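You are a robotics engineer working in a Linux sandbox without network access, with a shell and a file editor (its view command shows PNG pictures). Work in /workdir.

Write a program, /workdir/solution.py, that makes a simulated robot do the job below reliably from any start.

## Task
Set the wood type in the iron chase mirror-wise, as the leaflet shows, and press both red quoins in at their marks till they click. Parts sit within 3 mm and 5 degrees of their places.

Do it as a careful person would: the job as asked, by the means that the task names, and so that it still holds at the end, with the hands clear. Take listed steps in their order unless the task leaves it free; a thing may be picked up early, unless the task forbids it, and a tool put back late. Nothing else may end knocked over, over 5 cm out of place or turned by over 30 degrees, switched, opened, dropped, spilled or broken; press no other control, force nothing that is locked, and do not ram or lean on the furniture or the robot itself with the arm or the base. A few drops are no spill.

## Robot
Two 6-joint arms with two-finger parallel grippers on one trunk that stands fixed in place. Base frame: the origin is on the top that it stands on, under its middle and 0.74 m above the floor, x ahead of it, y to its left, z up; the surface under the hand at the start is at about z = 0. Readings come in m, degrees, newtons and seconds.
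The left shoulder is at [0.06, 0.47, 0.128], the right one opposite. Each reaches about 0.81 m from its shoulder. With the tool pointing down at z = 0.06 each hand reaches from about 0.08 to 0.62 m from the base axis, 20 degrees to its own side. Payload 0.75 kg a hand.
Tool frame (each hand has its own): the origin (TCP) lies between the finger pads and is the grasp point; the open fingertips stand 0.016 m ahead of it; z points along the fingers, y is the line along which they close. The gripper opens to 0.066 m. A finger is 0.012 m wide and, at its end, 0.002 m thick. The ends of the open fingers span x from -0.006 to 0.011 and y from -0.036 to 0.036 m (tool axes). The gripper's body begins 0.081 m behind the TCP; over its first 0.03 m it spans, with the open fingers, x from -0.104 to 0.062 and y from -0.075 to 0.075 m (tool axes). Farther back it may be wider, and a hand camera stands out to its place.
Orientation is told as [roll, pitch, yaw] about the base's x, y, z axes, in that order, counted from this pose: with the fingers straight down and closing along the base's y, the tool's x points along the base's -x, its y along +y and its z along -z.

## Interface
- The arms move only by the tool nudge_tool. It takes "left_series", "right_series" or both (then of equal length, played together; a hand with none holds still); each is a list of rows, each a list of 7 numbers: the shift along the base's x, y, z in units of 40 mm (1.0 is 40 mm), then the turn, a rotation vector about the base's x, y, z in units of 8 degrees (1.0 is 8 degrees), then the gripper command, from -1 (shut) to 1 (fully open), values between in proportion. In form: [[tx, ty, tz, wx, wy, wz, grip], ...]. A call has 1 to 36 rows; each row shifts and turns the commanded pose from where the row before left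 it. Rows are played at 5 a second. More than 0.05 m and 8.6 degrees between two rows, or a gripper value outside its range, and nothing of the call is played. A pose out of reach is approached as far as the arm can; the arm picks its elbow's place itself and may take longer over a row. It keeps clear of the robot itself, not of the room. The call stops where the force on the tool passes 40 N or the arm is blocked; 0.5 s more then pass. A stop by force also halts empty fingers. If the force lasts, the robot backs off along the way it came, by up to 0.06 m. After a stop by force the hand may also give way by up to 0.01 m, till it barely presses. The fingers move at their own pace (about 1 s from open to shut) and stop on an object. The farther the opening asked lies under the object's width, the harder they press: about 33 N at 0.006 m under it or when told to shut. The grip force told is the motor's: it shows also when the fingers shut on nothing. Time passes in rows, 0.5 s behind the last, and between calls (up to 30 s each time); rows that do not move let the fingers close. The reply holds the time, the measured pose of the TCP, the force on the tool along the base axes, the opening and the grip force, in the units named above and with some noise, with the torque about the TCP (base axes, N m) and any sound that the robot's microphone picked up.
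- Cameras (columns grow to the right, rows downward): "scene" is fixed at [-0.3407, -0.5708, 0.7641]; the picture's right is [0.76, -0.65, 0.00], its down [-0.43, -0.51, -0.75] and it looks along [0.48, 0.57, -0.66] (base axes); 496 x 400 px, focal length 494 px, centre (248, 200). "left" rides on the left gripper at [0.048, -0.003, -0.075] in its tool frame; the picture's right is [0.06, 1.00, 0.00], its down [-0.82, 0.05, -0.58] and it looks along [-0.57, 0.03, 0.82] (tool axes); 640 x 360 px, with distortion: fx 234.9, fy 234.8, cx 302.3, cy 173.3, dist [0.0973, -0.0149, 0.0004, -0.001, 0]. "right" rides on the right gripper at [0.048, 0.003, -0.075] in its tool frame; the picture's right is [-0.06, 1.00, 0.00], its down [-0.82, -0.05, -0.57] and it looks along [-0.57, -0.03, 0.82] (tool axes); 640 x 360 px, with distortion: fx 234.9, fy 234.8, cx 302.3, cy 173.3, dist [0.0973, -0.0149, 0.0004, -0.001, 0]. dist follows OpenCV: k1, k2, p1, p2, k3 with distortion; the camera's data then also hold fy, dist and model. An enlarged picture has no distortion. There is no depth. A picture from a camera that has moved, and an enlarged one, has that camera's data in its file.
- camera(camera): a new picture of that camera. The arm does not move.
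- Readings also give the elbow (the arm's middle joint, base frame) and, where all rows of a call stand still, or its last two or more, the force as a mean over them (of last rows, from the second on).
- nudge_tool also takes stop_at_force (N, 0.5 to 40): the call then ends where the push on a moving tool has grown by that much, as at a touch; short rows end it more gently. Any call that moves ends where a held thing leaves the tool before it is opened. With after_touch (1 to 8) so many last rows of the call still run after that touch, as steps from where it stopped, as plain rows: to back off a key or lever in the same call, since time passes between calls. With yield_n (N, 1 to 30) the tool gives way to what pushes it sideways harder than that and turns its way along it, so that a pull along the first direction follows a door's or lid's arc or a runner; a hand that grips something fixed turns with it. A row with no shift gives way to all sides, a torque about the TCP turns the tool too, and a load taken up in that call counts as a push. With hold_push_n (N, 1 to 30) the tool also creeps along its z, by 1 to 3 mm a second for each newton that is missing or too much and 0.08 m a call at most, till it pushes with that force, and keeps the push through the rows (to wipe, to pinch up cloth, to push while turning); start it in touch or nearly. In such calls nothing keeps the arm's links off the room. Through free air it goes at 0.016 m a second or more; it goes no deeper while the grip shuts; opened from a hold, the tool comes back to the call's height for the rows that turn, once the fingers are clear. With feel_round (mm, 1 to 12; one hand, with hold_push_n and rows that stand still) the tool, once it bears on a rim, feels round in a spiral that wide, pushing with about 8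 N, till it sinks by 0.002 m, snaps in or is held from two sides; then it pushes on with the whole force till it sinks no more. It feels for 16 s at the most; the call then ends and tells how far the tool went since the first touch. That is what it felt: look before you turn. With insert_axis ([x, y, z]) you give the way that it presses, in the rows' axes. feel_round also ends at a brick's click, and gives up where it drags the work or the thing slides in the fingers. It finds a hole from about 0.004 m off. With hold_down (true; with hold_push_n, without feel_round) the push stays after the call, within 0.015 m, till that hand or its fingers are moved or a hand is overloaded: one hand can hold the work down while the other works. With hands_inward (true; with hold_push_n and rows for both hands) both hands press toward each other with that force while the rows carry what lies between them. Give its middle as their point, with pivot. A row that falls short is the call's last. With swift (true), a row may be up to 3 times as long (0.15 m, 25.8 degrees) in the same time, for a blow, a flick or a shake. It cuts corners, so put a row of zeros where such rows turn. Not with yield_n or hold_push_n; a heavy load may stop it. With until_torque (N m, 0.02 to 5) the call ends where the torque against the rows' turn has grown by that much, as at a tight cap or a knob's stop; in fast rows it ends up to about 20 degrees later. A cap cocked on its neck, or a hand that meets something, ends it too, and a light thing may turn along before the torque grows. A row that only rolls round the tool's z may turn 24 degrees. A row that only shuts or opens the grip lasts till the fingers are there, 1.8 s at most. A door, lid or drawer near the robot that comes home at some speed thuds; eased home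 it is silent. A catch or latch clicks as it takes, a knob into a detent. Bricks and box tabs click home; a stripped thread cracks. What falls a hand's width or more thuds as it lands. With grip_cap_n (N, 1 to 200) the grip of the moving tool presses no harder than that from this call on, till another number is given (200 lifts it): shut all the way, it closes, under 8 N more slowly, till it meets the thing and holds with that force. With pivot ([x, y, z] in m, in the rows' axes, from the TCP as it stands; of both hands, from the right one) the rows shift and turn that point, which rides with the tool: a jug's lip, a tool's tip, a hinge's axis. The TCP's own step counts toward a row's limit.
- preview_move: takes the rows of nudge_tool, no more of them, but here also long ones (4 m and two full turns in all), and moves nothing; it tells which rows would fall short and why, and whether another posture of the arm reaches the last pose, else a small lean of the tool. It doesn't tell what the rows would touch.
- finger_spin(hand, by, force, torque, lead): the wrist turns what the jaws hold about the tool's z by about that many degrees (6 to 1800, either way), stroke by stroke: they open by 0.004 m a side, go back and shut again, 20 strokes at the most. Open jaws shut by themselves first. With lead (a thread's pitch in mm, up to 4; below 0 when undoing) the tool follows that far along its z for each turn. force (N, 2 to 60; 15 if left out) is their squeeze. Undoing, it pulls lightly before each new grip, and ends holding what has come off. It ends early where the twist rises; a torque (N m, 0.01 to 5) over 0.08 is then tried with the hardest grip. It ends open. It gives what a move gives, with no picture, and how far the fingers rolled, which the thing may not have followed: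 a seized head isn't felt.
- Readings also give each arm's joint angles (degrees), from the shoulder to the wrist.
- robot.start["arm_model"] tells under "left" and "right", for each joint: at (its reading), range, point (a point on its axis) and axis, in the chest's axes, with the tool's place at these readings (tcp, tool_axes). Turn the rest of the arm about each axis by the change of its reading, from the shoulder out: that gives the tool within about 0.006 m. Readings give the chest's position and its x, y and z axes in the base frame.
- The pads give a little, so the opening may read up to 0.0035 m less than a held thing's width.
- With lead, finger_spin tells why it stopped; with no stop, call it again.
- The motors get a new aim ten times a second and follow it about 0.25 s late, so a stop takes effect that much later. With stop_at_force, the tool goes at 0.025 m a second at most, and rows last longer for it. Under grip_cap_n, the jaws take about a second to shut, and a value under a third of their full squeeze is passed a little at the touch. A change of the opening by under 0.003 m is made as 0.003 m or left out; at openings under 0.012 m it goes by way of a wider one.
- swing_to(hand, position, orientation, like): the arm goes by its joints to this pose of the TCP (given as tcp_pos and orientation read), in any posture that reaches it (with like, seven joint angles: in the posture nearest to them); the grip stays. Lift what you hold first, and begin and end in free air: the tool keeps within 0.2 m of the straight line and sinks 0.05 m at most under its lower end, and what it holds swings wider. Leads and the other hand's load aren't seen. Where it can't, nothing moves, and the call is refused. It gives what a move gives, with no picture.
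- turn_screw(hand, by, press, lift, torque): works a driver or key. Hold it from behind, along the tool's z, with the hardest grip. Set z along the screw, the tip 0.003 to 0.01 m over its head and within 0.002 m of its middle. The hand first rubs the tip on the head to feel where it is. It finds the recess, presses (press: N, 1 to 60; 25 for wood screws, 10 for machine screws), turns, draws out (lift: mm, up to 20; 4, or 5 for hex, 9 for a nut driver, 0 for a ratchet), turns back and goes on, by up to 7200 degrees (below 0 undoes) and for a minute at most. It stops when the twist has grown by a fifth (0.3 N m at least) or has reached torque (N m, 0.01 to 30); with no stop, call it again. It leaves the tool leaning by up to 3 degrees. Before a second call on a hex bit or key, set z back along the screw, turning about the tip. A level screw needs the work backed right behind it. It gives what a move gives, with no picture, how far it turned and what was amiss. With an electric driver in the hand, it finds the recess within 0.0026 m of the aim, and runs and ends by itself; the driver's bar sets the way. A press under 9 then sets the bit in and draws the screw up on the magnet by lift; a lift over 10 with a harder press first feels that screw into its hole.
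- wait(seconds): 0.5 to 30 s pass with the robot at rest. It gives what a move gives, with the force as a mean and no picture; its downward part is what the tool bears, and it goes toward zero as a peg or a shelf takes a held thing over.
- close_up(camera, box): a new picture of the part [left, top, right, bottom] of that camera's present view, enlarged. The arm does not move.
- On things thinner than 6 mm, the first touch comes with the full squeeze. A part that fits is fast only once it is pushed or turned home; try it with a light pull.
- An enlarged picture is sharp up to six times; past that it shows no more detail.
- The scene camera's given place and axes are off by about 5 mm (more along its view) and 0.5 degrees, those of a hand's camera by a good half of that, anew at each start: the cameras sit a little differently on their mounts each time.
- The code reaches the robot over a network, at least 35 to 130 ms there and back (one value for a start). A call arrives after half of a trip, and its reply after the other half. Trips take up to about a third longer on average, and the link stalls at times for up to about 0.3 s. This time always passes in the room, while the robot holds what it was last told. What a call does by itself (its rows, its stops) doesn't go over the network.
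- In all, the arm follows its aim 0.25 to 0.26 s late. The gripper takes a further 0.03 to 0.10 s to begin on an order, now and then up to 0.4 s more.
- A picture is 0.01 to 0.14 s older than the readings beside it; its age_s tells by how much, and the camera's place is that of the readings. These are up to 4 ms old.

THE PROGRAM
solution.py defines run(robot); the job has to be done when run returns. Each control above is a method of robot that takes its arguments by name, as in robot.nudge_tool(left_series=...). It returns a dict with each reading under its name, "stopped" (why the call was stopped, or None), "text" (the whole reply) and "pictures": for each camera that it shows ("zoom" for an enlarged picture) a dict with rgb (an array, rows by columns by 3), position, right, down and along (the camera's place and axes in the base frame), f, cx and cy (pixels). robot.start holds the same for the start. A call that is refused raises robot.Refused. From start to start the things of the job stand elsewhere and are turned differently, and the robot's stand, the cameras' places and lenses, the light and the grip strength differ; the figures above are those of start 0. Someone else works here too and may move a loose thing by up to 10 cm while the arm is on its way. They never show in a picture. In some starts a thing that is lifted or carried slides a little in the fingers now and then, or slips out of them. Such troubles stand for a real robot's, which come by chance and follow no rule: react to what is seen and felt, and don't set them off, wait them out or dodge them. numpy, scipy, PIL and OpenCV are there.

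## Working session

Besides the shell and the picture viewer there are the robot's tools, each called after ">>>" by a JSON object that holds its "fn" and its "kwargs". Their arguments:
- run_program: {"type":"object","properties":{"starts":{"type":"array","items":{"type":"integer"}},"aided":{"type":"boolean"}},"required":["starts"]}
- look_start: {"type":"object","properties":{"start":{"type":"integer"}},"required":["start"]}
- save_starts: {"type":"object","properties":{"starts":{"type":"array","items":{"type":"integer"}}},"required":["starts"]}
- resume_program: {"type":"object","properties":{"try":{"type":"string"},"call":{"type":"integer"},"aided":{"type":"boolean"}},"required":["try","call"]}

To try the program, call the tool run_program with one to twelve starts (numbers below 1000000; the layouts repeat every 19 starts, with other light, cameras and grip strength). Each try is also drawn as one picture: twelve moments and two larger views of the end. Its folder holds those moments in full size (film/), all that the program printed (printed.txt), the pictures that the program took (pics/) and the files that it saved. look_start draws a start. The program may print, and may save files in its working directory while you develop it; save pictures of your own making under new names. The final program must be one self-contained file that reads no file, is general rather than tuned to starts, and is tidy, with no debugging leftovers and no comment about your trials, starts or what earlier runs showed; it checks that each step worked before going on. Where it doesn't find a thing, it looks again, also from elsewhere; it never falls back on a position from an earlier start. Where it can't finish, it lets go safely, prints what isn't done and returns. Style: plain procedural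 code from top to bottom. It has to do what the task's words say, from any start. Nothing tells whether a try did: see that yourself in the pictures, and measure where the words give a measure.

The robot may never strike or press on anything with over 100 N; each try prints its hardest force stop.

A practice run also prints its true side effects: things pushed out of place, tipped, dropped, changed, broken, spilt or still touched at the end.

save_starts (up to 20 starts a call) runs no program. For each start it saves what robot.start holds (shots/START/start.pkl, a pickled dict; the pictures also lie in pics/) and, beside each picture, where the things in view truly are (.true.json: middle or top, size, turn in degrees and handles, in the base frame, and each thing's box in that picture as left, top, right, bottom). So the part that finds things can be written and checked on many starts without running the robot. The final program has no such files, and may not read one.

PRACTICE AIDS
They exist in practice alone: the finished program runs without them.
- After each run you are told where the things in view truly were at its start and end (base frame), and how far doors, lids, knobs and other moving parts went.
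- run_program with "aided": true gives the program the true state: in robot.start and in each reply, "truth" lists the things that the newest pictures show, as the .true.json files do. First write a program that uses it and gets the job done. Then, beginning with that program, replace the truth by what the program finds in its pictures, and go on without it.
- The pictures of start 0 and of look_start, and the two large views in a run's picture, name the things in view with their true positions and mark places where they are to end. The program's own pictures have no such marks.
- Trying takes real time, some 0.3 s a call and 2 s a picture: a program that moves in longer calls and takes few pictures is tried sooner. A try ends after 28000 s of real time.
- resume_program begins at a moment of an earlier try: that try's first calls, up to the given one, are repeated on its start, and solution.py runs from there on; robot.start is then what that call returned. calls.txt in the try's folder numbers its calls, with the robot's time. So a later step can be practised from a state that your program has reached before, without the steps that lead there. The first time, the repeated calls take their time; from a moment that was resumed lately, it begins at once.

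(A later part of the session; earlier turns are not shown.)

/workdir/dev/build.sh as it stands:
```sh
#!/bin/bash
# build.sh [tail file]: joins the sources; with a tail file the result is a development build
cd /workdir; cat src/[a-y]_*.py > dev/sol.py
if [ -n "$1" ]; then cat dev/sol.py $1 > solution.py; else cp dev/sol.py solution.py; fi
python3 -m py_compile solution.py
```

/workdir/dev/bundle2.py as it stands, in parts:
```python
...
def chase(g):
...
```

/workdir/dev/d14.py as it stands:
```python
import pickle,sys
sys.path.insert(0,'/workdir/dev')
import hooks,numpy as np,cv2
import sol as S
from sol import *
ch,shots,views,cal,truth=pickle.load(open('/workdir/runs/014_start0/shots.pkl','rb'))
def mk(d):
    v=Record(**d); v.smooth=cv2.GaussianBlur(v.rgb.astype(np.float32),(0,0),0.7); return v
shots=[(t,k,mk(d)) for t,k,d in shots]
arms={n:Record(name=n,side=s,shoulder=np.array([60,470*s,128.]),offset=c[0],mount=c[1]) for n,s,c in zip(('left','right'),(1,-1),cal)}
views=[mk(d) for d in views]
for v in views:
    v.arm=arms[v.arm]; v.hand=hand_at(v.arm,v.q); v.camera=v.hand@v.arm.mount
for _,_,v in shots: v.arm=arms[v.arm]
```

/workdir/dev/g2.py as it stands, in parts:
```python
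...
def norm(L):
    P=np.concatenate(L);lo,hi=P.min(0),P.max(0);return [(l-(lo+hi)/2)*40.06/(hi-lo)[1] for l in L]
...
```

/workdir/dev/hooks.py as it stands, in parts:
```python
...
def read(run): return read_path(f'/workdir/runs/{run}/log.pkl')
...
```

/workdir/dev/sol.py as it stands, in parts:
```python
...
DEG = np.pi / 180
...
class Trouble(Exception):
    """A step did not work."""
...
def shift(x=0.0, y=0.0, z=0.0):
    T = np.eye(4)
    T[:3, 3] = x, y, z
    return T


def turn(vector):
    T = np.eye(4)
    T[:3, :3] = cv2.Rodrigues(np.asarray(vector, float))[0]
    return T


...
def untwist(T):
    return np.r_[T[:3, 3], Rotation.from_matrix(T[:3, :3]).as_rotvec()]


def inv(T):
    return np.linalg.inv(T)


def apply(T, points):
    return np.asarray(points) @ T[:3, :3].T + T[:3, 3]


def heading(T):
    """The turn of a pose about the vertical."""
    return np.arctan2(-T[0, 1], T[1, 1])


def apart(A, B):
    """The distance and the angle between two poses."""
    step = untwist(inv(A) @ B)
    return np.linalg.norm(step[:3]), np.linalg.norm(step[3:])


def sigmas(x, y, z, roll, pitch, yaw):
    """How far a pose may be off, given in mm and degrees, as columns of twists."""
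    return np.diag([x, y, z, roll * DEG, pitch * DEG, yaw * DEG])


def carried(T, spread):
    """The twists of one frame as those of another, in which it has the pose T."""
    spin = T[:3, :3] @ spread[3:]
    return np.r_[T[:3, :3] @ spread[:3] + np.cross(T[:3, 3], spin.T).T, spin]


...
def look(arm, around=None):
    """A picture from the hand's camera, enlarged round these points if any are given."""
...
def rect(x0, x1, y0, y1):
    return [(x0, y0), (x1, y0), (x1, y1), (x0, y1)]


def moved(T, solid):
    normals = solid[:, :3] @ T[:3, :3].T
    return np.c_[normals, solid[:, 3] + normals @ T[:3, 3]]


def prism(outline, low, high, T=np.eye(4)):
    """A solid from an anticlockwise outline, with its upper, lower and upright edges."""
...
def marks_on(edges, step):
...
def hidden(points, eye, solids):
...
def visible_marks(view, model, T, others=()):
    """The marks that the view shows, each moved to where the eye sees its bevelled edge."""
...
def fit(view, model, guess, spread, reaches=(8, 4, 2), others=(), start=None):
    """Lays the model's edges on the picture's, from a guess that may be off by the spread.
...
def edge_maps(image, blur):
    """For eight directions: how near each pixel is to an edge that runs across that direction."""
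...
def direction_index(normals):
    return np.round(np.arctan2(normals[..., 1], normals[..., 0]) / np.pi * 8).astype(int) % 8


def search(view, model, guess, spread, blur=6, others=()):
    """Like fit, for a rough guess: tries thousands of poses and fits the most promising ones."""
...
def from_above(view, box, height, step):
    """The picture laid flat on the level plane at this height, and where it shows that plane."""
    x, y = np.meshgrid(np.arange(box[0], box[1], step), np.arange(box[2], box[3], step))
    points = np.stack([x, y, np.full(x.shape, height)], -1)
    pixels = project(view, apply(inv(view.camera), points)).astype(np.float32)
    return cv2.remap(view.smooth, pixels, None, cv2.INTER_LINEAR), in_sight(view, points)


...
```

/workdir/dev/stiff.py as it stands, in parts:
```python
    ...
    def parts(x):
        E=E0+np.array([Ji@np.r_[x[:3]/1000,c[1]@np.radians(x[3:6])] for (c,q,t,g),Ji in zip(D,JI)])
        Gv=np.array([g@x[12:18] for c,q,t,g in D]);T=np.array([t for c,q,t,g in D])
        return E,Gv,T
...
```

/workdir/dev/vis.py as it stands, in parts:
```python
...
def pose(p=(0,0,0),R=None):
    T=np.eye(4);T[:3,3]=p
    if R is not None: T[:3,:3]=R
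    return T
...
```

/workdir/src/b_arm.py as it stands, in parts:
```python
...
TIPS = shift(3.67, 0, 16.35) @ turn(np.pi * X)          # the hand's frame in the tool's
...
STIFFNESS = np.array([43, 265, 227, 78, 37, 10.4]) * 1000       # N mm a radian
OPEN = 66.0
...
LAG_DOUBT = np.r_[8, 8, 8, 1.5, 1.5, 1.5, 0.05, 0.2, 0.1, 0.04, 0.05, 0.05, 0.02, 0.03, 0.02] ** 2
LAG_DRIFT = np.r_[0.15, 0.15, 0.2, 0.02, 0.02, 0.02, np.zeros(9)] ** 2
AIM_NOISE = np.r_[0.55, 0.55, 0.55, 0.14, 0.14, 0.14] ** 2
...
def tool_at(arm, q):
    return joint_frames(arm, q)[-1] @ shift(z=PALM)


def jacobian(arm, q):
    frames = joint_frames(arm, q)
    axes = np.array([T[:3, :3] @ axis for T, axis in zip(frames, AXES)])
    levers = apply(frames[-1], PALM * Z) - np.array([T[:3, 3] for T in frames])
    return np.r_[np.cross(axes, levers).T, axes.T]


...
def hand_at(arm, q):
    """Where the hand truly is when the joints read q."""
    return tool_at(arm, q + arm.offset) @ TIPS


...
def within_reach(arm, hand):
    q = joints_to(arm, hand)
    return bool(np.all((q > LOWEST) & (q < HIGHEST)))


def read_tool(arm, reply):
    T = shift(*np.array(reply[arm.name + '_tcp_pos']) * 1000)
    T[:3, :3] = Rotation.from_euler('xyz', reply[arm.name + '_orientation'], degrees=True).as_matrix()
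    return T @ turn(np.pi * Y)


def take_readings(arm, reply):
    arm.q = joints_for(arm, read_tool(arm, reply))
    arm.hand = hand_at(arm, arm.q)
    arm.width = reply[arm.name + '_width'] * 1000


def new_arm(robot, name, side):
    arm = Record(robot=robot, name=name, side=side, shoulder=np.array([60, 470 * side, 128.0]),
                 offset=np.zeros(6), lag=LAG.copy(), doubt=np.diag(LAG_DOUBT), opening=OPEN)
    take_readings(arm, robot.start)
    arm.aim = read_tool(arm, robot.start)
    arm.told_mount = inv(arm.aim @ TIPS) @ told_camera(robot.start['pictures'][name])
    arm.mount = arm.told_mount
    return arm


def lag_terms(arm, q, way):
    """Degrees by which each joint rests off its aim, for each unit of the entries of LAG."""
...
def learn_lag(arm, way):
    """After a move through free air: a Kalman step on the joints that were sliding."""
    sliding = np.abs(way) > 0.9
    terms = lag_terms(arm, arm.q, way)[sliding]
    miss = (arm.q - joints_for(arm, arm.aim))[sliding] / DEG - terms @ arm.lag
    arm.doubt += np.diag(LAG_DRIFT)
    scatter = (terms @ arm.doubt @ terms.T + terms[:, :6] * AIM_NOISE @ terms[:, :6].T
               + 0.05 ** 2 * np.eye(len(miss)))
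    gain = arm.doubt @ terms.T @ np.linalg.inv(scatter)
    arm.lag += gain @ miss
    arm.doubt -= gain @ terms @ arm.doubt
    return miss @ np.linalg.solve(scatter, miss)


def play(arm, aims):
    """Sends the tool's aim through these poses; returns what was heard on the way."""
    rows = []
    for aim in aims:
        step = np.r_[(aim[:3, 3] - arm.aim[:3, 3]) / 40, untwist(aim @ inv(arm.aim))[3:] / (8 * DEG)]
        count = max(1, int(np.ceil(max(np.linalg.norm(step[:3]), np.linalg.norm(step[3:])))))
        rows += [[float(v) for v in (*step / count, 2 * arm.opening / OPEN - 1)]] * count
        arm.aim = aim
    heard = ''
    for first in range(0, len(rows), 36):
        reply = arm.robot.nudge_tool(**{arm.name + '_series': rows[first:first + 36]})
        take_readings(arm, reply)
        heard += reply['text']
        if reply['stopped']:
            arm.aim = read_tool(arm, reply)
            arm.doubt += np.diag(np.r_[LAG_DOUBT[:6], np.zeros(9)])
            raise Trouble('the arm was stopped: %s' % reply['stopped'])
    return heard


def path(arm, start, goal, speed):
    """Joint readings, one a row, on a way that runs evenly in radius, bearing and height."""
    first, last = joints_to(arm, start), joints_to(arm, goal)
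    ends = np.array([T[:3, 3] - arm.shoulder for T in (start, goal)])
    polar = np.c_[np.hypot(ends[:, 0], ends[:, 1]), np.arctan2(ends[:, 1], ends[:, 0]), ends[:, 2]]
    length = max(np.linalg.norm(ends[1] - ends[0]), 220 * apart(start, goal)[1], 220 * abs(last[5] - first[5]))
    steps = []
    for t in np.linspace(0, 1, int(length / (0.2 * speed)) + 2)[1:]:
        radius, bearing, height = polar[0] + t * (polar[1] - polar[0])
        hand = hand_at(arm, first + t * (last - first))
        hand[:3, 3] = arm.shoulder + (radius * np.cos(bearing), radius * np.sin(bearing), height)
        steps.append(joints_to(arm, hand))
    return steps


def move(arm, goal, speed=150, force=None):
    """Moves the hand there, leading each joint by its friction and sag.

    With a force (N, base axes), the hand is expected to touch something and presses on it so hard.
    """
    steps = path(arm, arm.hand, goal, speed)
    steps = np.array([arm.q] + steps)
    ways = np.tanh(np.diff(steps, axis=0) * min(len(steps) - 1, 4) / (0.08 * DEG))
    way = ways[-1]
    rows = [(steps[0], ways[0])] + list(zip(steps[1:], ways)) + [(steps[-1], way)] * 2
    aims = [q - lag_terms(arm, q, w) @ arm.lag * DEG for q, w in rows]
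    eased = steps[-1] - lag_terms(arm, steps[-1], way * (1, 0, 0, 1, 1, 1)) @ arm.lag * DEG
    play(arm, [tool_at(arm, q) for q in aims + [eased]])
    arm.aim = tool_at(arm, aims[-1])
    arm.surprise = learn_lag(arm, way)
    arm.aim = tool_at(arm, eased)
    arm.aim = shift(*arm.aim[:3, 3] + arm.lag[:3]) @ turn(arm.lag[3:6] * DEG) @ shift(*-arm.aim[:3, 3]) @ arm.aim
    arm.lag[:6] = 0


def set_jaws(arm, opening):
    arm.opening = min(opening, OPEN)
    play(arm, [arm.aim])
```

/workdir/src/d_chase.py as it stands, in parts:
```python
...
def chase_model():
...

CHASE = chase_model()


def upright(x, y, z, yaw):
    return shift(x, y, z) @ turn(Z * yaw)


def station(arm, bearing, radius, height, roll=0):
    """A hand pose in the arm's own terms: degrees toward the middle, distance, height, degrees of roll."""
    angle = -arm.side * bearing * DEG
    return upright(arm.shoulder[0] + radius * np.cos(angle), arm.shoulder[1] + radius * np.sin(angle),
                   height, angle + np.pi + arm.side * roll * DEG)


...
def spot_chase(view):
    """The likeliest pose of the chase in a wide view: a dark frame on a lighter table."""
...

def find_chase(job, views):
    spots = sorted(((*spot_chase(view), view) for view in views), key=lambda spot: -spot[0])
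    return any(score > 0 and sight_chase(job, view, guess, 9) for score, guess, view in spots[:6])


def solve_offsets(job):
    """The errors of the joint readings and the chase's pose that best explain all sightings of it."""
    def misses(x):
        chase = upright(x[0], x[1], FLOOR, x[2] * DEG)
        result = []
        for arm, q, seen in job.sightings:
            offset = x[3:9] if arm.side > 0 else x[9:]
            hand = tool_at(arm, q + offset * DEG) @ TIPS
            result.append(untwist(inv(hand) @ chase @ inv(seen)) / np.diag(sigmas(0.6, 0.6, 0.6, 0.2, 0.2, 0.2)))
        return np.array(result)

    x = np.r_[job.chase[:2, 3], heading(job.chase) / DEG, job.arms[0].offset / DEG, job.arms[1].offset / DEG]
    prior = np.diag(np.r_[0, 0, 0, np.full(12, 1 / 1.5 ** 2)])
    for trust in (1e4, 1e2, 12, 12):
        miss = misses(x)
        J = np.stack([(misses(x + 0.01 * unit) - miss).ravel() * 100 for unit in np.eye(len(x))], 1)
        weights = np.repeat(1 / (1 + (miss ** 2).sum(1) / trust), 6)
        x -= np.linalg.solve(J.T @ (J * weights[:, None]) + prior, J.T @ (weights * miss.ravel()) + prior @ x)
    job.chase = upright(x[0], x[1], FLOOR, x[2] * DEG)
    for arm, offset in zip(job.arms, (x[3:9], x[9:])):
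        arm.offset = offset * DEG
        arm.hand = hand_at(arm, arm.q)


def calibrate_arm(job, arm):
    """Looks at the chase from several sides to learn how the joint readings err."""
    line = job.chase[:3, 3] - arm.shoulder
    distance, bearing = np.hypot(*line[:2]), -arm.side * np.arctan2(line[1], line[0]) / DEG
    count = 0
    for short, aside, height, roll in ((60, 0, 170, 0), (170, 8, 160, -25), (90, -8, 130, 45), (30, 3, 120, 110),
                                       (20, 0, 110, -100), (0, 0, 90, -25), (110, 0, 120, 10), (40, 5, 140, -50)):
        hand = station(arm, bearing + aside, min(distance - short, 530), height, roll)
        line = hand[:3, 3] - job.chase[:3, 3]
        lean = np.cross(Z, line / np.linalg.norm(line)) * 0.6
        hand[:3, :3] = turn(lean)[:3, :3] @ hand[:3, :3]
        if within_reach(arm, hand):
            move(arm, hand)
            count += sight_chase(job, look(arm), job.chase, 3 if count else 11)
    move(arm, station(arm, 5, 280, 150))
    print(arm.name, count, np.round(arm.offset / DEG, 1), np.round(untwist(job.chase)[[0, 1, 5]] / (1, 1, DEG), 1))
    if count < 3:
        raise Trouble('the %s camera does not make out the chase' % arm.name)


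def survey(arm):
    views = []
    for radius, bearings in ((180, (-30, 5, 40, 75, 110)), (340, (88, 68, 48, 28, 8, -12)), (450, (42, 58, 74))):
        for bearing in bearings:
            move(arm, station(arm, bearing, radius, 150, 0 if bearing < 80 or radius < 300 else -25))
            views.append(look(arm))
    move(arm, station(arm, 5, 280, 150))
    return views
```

View /workdir/view/a.png

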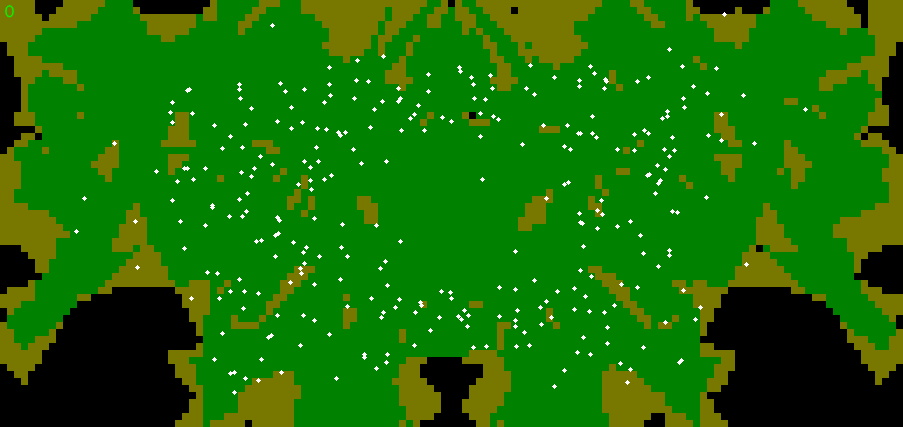

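```bash
cd /workdir; python3 - <<'E'
p='src/b_arm.py';s=open(p).read()
s=s.replace("doubt=np.diag(LAG_DOUBT), opening=OPEN)","doubt=np.diag(LAG_DOUBT),\n                 opening=OPEN, force=np.zeros(3), heard='')")
s=s.replace("LAG_DRIFT = np.r_","AIM_LOST = np.r_[LAG_DOUBT[:6], np.zeros(9)]\nLAG_DRIFT = np.r_")
s=s.replace('''    gain = arm.doubt @ terms.T @ np.linalg.inv(scatter)
    arm.lag += gain @ miss
    arm.doubt -= gain @ terms @ arm.doubt
    return miss @ np.linalg.solve(scatter, miss)
''','''    if miss @ np.linalg.solve(scatter, miss) > 45:
        arm.doubt += np.diag(AIM_LOST) / 4
        return
    gain = arm.doubt @ terms.T @ np.linalg.inv(scatter)
    arm.lag += gain @ miss
    arm.doubt -= gain @ terms @ arm.doubt
''')
i=s.index("def play(");j=s.index("def path(")
s=s[:i]+'''def rows_for(arm, aims, longest=1):
    rows = []
    for before, aim in zip([arm.aim] + aims, aims):
        step = np.r_[(aim[:3, 3] - before[:3, 3]) / 40, untwist(aim @ inv(before))[3:] / (8 * DEG)]
        count = max(1, int(np.ceil(max(np.linalg.norm(step[:3]), np.linalg.norm(step[3:])) / longest)))
        rows += [[float(v) for v in (*step / count, 2 * arm.opening / OPEN - 1)]] * count
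    return rows


def play(arm, aims):
    """Sends the tool's aim through these poses."""
    rows = rows_for(arm, aims)
    arm.aim = aims[-1]
    for first in range(0, len(rows), 36):
        reply = arm.robot.nudge_tool(**{arm.name + '_series': rows[first:first + 36]})
        take_readings(arm, reply)
        arm.heard += reply['text']
        if reply['stopped'] or 'out of reach' in reply['text']:
            arm.aim, arm.force = read_tool(arm, reply), np.zeros(3)
            arm.doubt += np.diag(AIM_LOST)
            raise Trouble('the %s arm was stopped: %s' % (arm.name, reply['stopped'] or 'out of reach'))


'''+s[j:]
i=s.index("def move(");j=s.index("def set_jaws(")
s=s[:i]+'''def give(arm, q, force):
    """How far the joints' aims must lie beyond q for the fingertips to press with this force."""
    lever = (tool_at(arm, q) @ TIPS - tool_at(arm, q))[:3, 3]
    return jacobian(arm, q).T @ np.r_[force, np.cross(lever, force)] / STIFFNESS


def move(arm, goal, speed=150, force=None):
    """Moves the hand there, leading each joint by its friction and sag.

    With a force (N, base axes), the hand is expected to touch something and presses on it so hard.
    """
    if not within_reach(arm, goal):
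        raise Trouble('a place is out of the reach of the %s arm' % arm.name)
    touching = force is not None
    force = np.array(force if touching else (0, 0, 0), float)
    steps = [arm.q] + path(arm, arm.hand, goal, speed, np.linalg.norm(force - arm.force))
    steps = np.array([q + give(arm, q, f) for q, f in zip(steps, np.linspace(arm.force, force, len(steps)))])
    ways = np.tanh(np.diff(steps, axis=0) * min(len(steps) - 1, 4) / (0.08 * DEG))
    way = ways[-1]
    rows = [(steps[0], ways[0])] + list(zip(steps[1:], ways)) + [(steps[-1], way)] * 2
    aims = [tool_at(arm, q - lag_terms(arm, q, w) @ arm.lag * DEG) for q, w in rows]
    eased = tool_at(arm, steps[-1] - lag_terms(arm, steps[-1], way * (1, 0, 0, 1, 1, 1)) @ arm.lag * DEG)
    arm.force = force
    play(arm, aims + [aims[-1] if touching else eased])
    if not touching:
        arm.aim = aims[-1]
        learn_lag(arm, way)
        arm.aim = shift(*eased[:3, 3] + arm.lag[:3]) @ turn(arm.lag[3:6] * DEG) @ shift(*-eased[:3, 3]) @ eased
        arm.lag[:6] = 0


def settle(arm, goal, within=1.2, speed=60):
    """Moves there through free air, and again while the readings lie too far off."""
    for _ in range(4):
        move(arm, goal, speed)
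        distance, angle = apart(arm.hand, goal)
        if distance < within and angle < 0.45 * within * DEG:
            return
    if distance > 4:
        raise Trouble('something is in the way of the %s hand' % arm.name)


'''+s[j:]
s=s.replace("def path(arm, start, goal, speed):","def path(arm, start, goal, speed, effort=0):")
s=s.replace("    steps = []\n    for t in np.linspace(0, 1, int(length / (0.2 * speed)) + 2)[1:]:","    steps = []\n    for t in np.linspace(0, 1, int(max(length / (0.2 * speed), min(effort, 5))) + 2)[1:]:")
open(p,'w').write(s)

p='src/d_chase.py';s=open(p).read()
i=s.index("def survey(")
s=s[:i]+'''def survey(arm, aside=0):
    """Wide views that together show the arm's half of the table."""
    views = []
    for bearing, radius, roll in STATIONS:
        move(arm, station(arm, bearing + aside, radius, 180, roll), 200)
        views.append(look(arm))
    move(arm, station(arm, *REST))
    return views


'''
s=s.replace("CHASE = chase_model()\n","""CHASE = chase_model()
REST = (5, 280, 150)
STATIONS = ((-12, 170, 45), (6, 170, 45), (42, 170, 45), (24, 170, -45), (54, 170, -45), (90, 170, -45),
            (78, 290, -90), (84, 320, -90), (72, 350, 0), (54, 380, -90), (48, 470, -90), (42, 470, -90),
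            (42, 470, 45), (42, 470, 90), (24, 380, 0), (6, 380, 45), (12, 320, 0), (-10, 380, -90))
""")
s=s.replace("    move(arm, station(arm, 5, 280, 150))\n    print(arm.name, count, np.round(arm.offset / DEG, 1), np.round(untwist(job.chase)[[0, 1, 5]] / (1, 1, DEG), 1))\n","    move(arm, station(arm, *REST))\n")
s=s.replace("        arm.hand = hand_at(arm, arm.q)\n\n\ndef calibrate_arm","        arm.hand = hand_at(arm, arm.q)\n    for view in job.views:\n        view.hand = hand_at(view.arm, view.q)\n        view.camera = view.hand @ view.arm.mount\n\n\ndef calibrate_arm")
s=s.replace("def find_chase(job, views):\n    spots = sorted(((*spot_chase(view), view) for view in views)","def find_chase(job):\n    spots = sorted(((*spot_chase(view), view) for view in job.views)")
open(p,'w').write(s)
E
cat > src/e_parts.py <<'E'
# ---------------------------------------------------------------- the parts

# Each letter's block width, then the loops of its raised face as seen from above, in tenths of a mm.
LETTERS = {
    '&': (35.7, '94 181 48 199 18 201 -12 199 -42 192 -60 184 -80 169 -98 139 -101 119 -100 99 -94 80 -78 55 '
                '-33 19 -62 -31 -87 -4 -118 19 -164 -29 -143 -46 -125 -63 -102 -100 -159 -197 -47 -198 -33 -177 '
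                '-13 -189 15 -199 40 -202 70 -201 99 -194 134 -173 158 -136 165 -87 162 -57 150 -24 136 -3 117 14 '
                '91 31 122 89 128 118 121 152 110 169',
          '53 -34 62 -61 64 -96 61 -121 55 -134 38 -143 23 -144 5 -134 -2 -123',
          '10 145 22 138 23 127 16 103 0 75 -12 91 -16 106 -16 121 -12 136 0 145'),
    'E': (21.7, '94 200 94 -200 -94 -200 -94 -125 0 -125 0 -36 -88 -36 -88 42 0 42 0 123 -92 123 -92 200'),
    'I': (13.8, '55 200 55 -200 -55 -200 -55 200'),
    'K': (30.0, '136 200 136 -200 30 -200 30 -10 -30 -200 -136 -200 -70 15 -132 200 -30 200 30 30 30 200'),
    'N': (32.4, '-148 201 -30 201 -30 10 23 201 148 201 148 -201 30 -201 30 -3 -28 -201 -148 -201'),
    'O': (30.9, '0 201 -42 199 -71 191 -99 178 -114 166 -127 150 -138 122 -141 87 -141 -87 -138 -122 -127 -150 '
                '-114 -166 -99 -178 -71 -191 -42 -199 0 -201 42 -199 71 -191 99 -178 114 -166 127 -150 138 -122 '
                '141 -87 141 87 138 122 127 150 114 166 99 178 71 191 42 199',
          '0 128 14 125 22 117 26 105 26 -105 22 -117 14 -125 0 -128 -14 -125 -22 -117 -26 -105 -26 105 -22 117 '
          '-14 125'),
    'P': (27.9, '125 201 125 -201 23 -201 23 -42 -35 -42 -60 -37 -83 -28 -102 -12 -116 14 -124 48 -126 83 -121 123 '
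                '-113 147 -101 169 -82 185 -59 195 -20 201',
          '23 127 23 31 -3 33 -16 40 -20 49 -23 74 -21 104 -15 118 -8 124'),
    'R': (29.5, '134 201 134 -201 23 -201 23 -18 -1 -20 -11 -23 -18 -37 -18 -201 -125 -201 -125 -38 -121 -23 '
                '-110 -5 -91 9 -110 24 -120 35 -128 53 -133 93 -130 123 -125 148 -117 166 -108 178 -91 190 -63 199 '
                '-38 201',
          '23 126 23 53 -9 54 -17 59 -24 73 -25 98 -21 118 -12 126'),
    'S': (26.3, '20 201 -15 200 -40 197 -76 181 -88 171 -101 150 -110 126 -114 84 -17 84 -17 113 -8 125 1 128 11 127 '
                '20 123 25 114 23 99 13 83 -68 16 -93 -9 -109 -34 -116 -58 -118 -83 -114 -118 -102 -156 -75 -185 '
                '-52 -195 -33 -200 17 -200 52 -194 75 -184 100 -160 112 -133 116 -113 117 -50 23 -50 22 -106 18 -120 '
                '10 -126 -5 -128 -14 -125 -23 -108 -22 -88 -13 -59 8 -37 85 26 108 58 116 87 116 117 104 155 95 167 '
                '77 184 45 197'),
    'T': (24.8, '-110 201 110 201 110 124 50 124 50 -201 -50 -201 -50 124 -110 124')}
BEVEL, TYPE_LENGTH, SHOULDER, TYPE_HEIGHT = 0.6, 42.0, 20.0, 23.0


def new_kind(name, colour, size, solids, marks, half_turns, bevel=BEVEL):
    """A kind of part; it looks the same after a half turn about each of the given axes."""
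    half = np.array(size) / 2
    middle = shift(z=half[2])
    outline = rect(-half[0], half[0], -half[1], half[1])
    return Record(name=name, colour=colour, size=np.array(size), solids=solids, marks=marks, bevel=bevel,
                  middle=middle, box=prism(outline, 0, size[2])[0],
                  corners=np.array([(x, y, z) for x, y in outline for z in (0, size[2])]),
                  turns=[np.eye(4)] + [middle @ turn(axis * np.pi) @ inv(middle) for axis in half_turns])


def plain_kind(name, colour, width, length, height):
    solid, edges = prism(rect(-width / 2, width / 2, -length / 2, length / 2), 0, height)
    return new_kind(name, colour, (width, length, height), [solid], marks_on(np.concatenate(edges), 1), (Z, X, Y))


def letter_kind(letter):
    width, *loops = LETTERS[letter]
    loops = [np.array(loop.split(), float).reshape(-1, 2) / 10 for loop in loops]
    face = np.concatenate([prism(loop, 0, TYPE_HEIGHT + BEVEL)[1][0] for loop in loops])
    face[:, 2] = Z
    hull = cv2.approxPolyDP(cv2.convexHull(loops[0].astype(np.float32)), 0.3, True)[:, 0]
    body = plain_kind(letter, 'wood', width, TYPE_LENGTH, SHOULDER)
    return new_kind('letter ' + letter, 'wood', (width, TYPE_LENGTH, TYPE_HEIGHT),
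                    body.solids + [prism(hull, SHOULDER, TYPE_HEIGHT)[0]], np.r_[body.marks, marks_on(face, 1)],
                    [Z] * (letter in 'IO'))


def quoin_kind():
    profile = [(-6.4, 0), (6.4, 0), (8, 6), (8, 21), (7, 22), (-7, 22), (-8, 21), (-8, 6)]
    solid, edges = prism(profile, -22, 22, turn(X * np.pi / 2))
    return new_kind('quoin', 'red', (16, 44, 22), [solid], marks_on(np.concatenate(edges), 1), [Z], 0)


TYPE = {letter: letter_kind(letter) for letter in LETTERS}
WIDE, NARROW = (plain_kind(name + ' spacer', 'grey', width, TYPE_LENGTH, 16)
                for name, width in (('wide', 26.2), ('narrow', 16.3)))
THIN, THICK = (plain_kind(name + ' reglet', 'wood', 171.8, width, 16) for name, width in (('thin', 8), ('thick', 13)))
QUOIN = quoin_kind()
KINDS = [*TYPE.values(), WIDE, NARROW, THIN, THICK, QUOIN]

# The forme as the leaflet shows it from above: each row from left to right, and the reglet below it.
ROWS = (([TYPE['&'], WIDE, *(TYPE[letter] for letter in 'STOP')], THIN),
        ([NARROW, *(TYPE[letter] for letter in 'STNIRP')], THICK))
NEEDED = [kind for row, reglet in ROWS for kind in (*row, reglet)] + [QUOIN, QUOIN]


def middle_of(kind, pose):
    return (pose @ kind.middle)[:3, 3]


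def grounded(kind, pose, level=0):
    """The pose moved up or down till the part touches this level."""
    return shift(z=level - apply(pose, kind.corners)[:, 2].min()) @ pose


def ways_to_lie(kind, tumbled):
    """The part standing on the origin: upright, and on those other faces that come into question."""
    turns = [0 * Y] + [Y * np.pi / 2] * (tumbled or kind is QUOIN)
    if tumbled:
        turns += [X * np.pi / 2] + [Y * np.pi] * (len(kind.turns) < 4)
        turns += [-Y * np.pi / 2, -X * np.pi / 2] * (len(kind.turns) < 2)
    return [grounded(kind, turn(vector) @ inv(kind.middle)) for vector in turns]


def looseness(kind, pose, level, height, tilt, yaw):
    """How far a part's pose may be off, told in the base's axes about the part's middle."""
    return carried(inv(pose) @ shift(*middle_of(kind, pose)), sigmas(level, level, height, tilt, tilt, yaw))


def merit(found):
    return found.hits - 0.35 * len(found.marks) - found.strain


# ---------------------------------------------------------------- what else stands on the table

def column(radius, low, high, T):
    angles = np.arange(8) * np.pi / 4
    return prism(np.c_[np.cos(angles), np.sin(angles)] * radius * 1.05, low, high, T)[0]


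def leaflet_model():
    sheet = turn(Y * 30 * DEG) @ turn(-Y * np.pi / 2) @ turn(-Z * np.pi / 2)
    edges = np.concatenate([prism(outline, -1, 0, sheet)[1][0] for outline in (
        rect(-210, 210, 0, 297), [(-196, 26), (-83, 13), (-74, 87), (-185, 99)],
        [(-61, 38), (54, 26), (61, 100), (-53, 112)], rect(73, 196, 22, 106))])
    tent = prism([(0, 0), (297, 0), (148, 257)], -210, 210, turn(X * np.pi / 2))[0]
    return Record(bevel=0, solids=[], marks=marks_on(edges, 4), tent=tent)


LEAFLET = leaflet_model()
TRUNK = [column(43, 0, 50, np.eye(4)), column(24, 0, 500, shift(z=24) @ turn(-Y * 14 * DEG))] + [
    column(radius, 0, height, shift(60, y)) for y in (470, -470) for radius, height in ((96, 22), (62, 170))]


def grown(solids, margin):
    return [solid + (0, 0, 0, margin) for solid in solids]


def find_leaflet(job):
    """Fits the leaflet, which stands behind the chase, in the views that show most of it."""
    guess = upright(job.chase[0, 3] + 240, job.chase[1, 3], 0, 0)
    views = sorted(job.views, key=lambda view: -len(visible_marks(view, LEAFLET, guess)))
    best = max((search(view, LEAFLET, guess, sigmas(16, 35, 1.5, 0.2, 0.5, 6), 8) for view in views[:6]), key=merit)
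    job.leaflet = (moved(best.pose, LEAFLET.tent) if best.share > 0.6
                   else prism(rect(-45, 300, -300, 300), 0, 260, guess)[0])
    return best


def solids_of(parts):
    return [moved(part.pose, part.kind.box) for part in parts]


def fixtures(job):
    return TRUNK + [job.leaflet] + [moved(job.chase, solid) for solid in CHASE.solids]


# ---------------------------------------------------------------- finding the parts

PLANE = 12          # the height at which pictures are laid flat, above what the parts lie on


def bare(view, points, solids):
    """Which of these points the view shows with none of the solids before or behind them."""
    eye = view.camera[:3, 3]
    return ~hidden(eye + (points - eye) * (eye[2] / (eye[2] - points[:, 2:])), eye, solids)


def patches(view, known):
    """What a view shows that is neither bare table nor one of the known solids."""
    eye = view.camera[:3, 3]
    box = (max(eye[0] - 260, -34), min(eye[0] + 260, 640), max(eye[1] - 260, -660), min(eye[1] + 260, 660))
    image, seen = from_above(view, box, PLANE, 1)
    if seen.sum() < 5000:
        return []
    inner = cv2.erode(seen.astype(np.uint8), np.ones((9, 9))) > 0
    image = np.log(image + 8)
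    image -= np.median(image[seen], axis=0)
    light = image.mean(2)
    masks = {'warm': seen & (image[..., 0] - image[..., 2] > 0.26) & (light > -1.7),
             'grey': inner & (np.hypot(cv2.Sobel(light, -1, 1, 0), cv2.Sobel(light, -1, 0, 1)) > 0.25)}
    result = []
    for colour, mask in masks.items():
        rows, columns = np.nonzero(mask)
        points = np.c_[box[0] + columns, box[2] + rows, np.full(len(rows), PLANE)]
        free = bare(view, points, known)
        mask[rows[~free], columns[~free]] = False
        count, labels = cv2.connectedComponents(cv2.dilate(mask.astype(np.uint8), np.ones((9, 9))))
        for label in range(1, count):
            own = free & (labels[rows, columns] == label)
            if own.sum() < 60 or np.ptp(points[own], axis=0).max() > (100 if colour == 'grey' else 260):
                continue
            red, green, blue = image[rows[own], columns[own]].mean(0)
            cut = (~inner[labels == label]).mean()
            result.append(Record(view=view, points=points[own],
                                 colour=colour if colour == 'grey' else 'red' if red + blue > 2 * green + 0.35 else 'wood',
                                 rank=np.hypot(*(points[own].mean(0) - eye)[:2]) + 150 * (cut > 0) + 400 * cut
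                                 + 1000 * (colour == 'grey')))
    return result


def match(view, kinds, points, level=0, tumbled=False, others=()):
    """The kind and pose of a part, lying on this level, that fits best round the given points."""
    eye, middle = view.camera[:3, 3], np.round(points.mean(0))
    spots = cv2.convexHull(np.round((points - middle)[:, :2] / 2).astype(np.int32) + 100)
    spots = 2 * (np.argwhere(cv2.fillConvexPoly(np.zeros((200, 200), np.uint8), spots, 1))[:, ::-1] - 100)
    size = abs(spots).max() + 110
    image, seen = from_above(view, (middle[0] - size, middle[0] + size, middle[1] - size, middle[1] + size),
                             level + PLANE, 1)
    maps = np.where(seen, edge_maps(image, 2.5) - 0.4, 0)
    guesses = []
    for kind in kinds:
        sparse = Record(**{**vars(kind), 'marks': kind.marks[::3]})
        for rest in ways_to_lie(kind, tumbled):
            tries = []
            for yaw in np.arange(0, 2 * np.pi, 6 / kind.size.max()):
                T = upright(middle[0], middle[1], level, yaw) @ rest
                marks = visible_marks(view, sparse, T)
                ends = apply(T, np.stack([marks[:, 0], marks[:, 0] + marks[:, 1]])) - eye
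                flat = (eye + ends * (level + PLANE - eye[2]) / ends[..., 2:] - middle)[..., :2]
                u, v = (np.round(flat[0]).astype(int) + spots[:, None] + size).clip(0, 2 * size - 1).transpose(2, 0, 1)
                scores = maps[direction_index((flat[1] - flat[0])[:, ::-1] * (1, -1)), v, u].sum(1)
                tries.append((scores.max(), yaw, shift(*spots[scores.argmax()]) @ T))
            _, yaw, _ = best = max(tries, key=lambda one: one[0])
            reverse = max((one for one in tries if np.cos(one[1] - yaw) < 0), key=lambda one: one[0])
            guesses += [(score, kind, T) for score, _, T in (best, reverse)]
    results = []
    for _, kind, T in sorted(guesses, key=lambda guess: -guess[0])[:10]:
        results.append(fit(view, kind, T, looseness(kind, T, 2.5, 2, 0.4, 4), (4, 3, 2), others))
        results[-1].kind = kind
    return max(results, key=merit)


def convincing(view, found):
    """Whether a fit lies on enough edges and, for a spacer, on a light grey face."""
    if found.share < 0.55 or found.hits < 1.3 * found.kind.size[:2].sum():
        return False
    if found.kind.colour != 'grey':
        return True
    middle = middle_of(found.kind, found.pose)
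    face, table = (np.log(np.median(image[seen], axis=0) + 8) if seen.any() else np.zeros(3) for image, seen in (
        from_above(view, (middle[0] - half, middle[0] + half, middle[1] - half, middle[1] + half), 16, half / 12)
        for half in (6, 60)))
    return (face - table).mean() > -0.35 and np.ptp(face - table) < 0.13


def find_parts(job, views, kinds=KINDS, tumbled=False):
    """Adds the parts that these views show and that are not yet known."""
    known, tried = grown(fixtures(job), 9), []
    for patch in sorted((patch for view in views for patch in patches(view, known)), key=lambda patch: patch.rank):
        while True:
            points = patch.points[bare(patch.view, patch.points, grown(solids_of(job.parts), 7))]
            if len(points) < max(60, 0.25 * len(patch.points)):
                break
            long = np.ptp(points, axis=0).max() > 60
            choice = [kind for kind in kinds if kind.colour == patch.colour and (long or kind.size[0] < 60)]
            if not choice or sum(np.linalg.norm(spot - points.mean(0)) < 15 for spot in tried) > 2:
                break
            tried.append(points.mean(0))
            found = match(patch.view, choice, points, 0, tumbled, solids_of(job.parts))
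            middle = middle_of(found.kind, found.pose)
            if not convincing(patch.view, found) or any((solid @ np.r_[middle, -1] < 4).all()
                                                        for solid in solids_of(job.parts)):
                break
            job.parts.append(Record(kind=found.kind, pose=grounded(found.kind, found.pose), placed=False, found=found))


E
dev/build.sh; cd dev; cat > f1.py <<'E'
from d14 import *
import time
job=Record(chase=ch,views=views,parts=[])
t0=time.time();b=find_leaflet(job);print(b.share,untwist(b.pose),time.time()-t0)
find_parts(job,views);print(time.time()-t0)
for p in job.parts:
    c=middle_of(p.kind,p.pose);t=min(truth,key=lambda t:np.hypot(*(np.array(t['centre'][:2])*1000-c[:2])))
    print(p.kind.name,c,round(p.found.share,2),int(p.found.hits),round(p.found.pose[2,3],1),'|',t['name'],np.array(t['centre'][:2])*1000-c[:2],round((heading(p.pose)/DEG-t['yaw']+180)%360-180))
E
python3 f1.py
```

```text
0.7299010718920835 [527.01  16.71   5.45   0.01  -0.    -0.11] 1.9772863388061523
21.251752376556396
letter P [  7.36 308.97  11.56] 0.62 228 -1.8 | letter p block [6.64 1.03] 1
letter & [ 287.37 -211.33   11.66] 0.73 313 -1.4 | ampersand block [ 1.63 -2.67] 0
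quoin [379.59 156.28   8.02] 0.65 191 5.5 | wedge quoin [ 6.41 -4.28] -90
letter E [ 228.59 -381.13   11.63] 0.72 236 1.3 | letter s block [97.41 98.13] 131
letter I [152.04 296.06  11.6 ] 0.58 184 -1.6 | letter i block [ 6.96 -1.06] 0
letter O [310.71 185.17  11.64] 0.72 271 -1.3 | letter o block [ 7.29 -4.17] -180
letter S [436.32 382.29  11.71] 0.69 297 -2.8 | letter s block [ 9.68 -5.29] 0
thick reglet [259.51 322.35   8.35] 0.69 287 -1.1 | thin reglet [ 6.49 -5.35] 0
quoin [450.85 -99.04   8.02] 0.72 234 8.4 | wedge quoin [ 3.15 -4.96] -90
letter T [ 362.52 -159.68   11.71] 0.68 249 0.1 | letter t block [ 3.48 -2.32] 0
letter T [ 91.15 175.71  11.54] 0.76 276 -0.2 | letter t block [ 5.85 -1.71] 1
letter R [ 503.31 -306.02   11.73] 0.65 246 -1.7 | letter r block [ 0.69 -5.98] 1
letter N [ 155.23 -151.7    11.79] 0.68 270 -2.3 | letter n block [ 2.77 -0.3 ] -179
letter S [ 324.66 -279.13   11.74] 0.63 265 -2.3 | letter s block [ 1.34 -3.87] 1
letter P [107.12 -22.26  11.58] 0.57 211 -0.1 | letter p block [ 1.88 -0.74] 0
thick reglet [  50.97 -276.1     8.01] 0.93 302 -3.3 | thick reglet [ 5.03 35.1 ] 1
letter N [ 307.88 -381.8    11.63] 0.62 194 0.7 | letter s block [18.12 98.8 ] 141
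narrow spacer [144.44  73.59   8.08] 0.79 175 -0.1 | narrow spacer [2.56 0.41] -180
wide spacer [418.91  50.48   8.03] 0.55 139 0.2 | wide spacer [ 5.09 -3.48] 1
```

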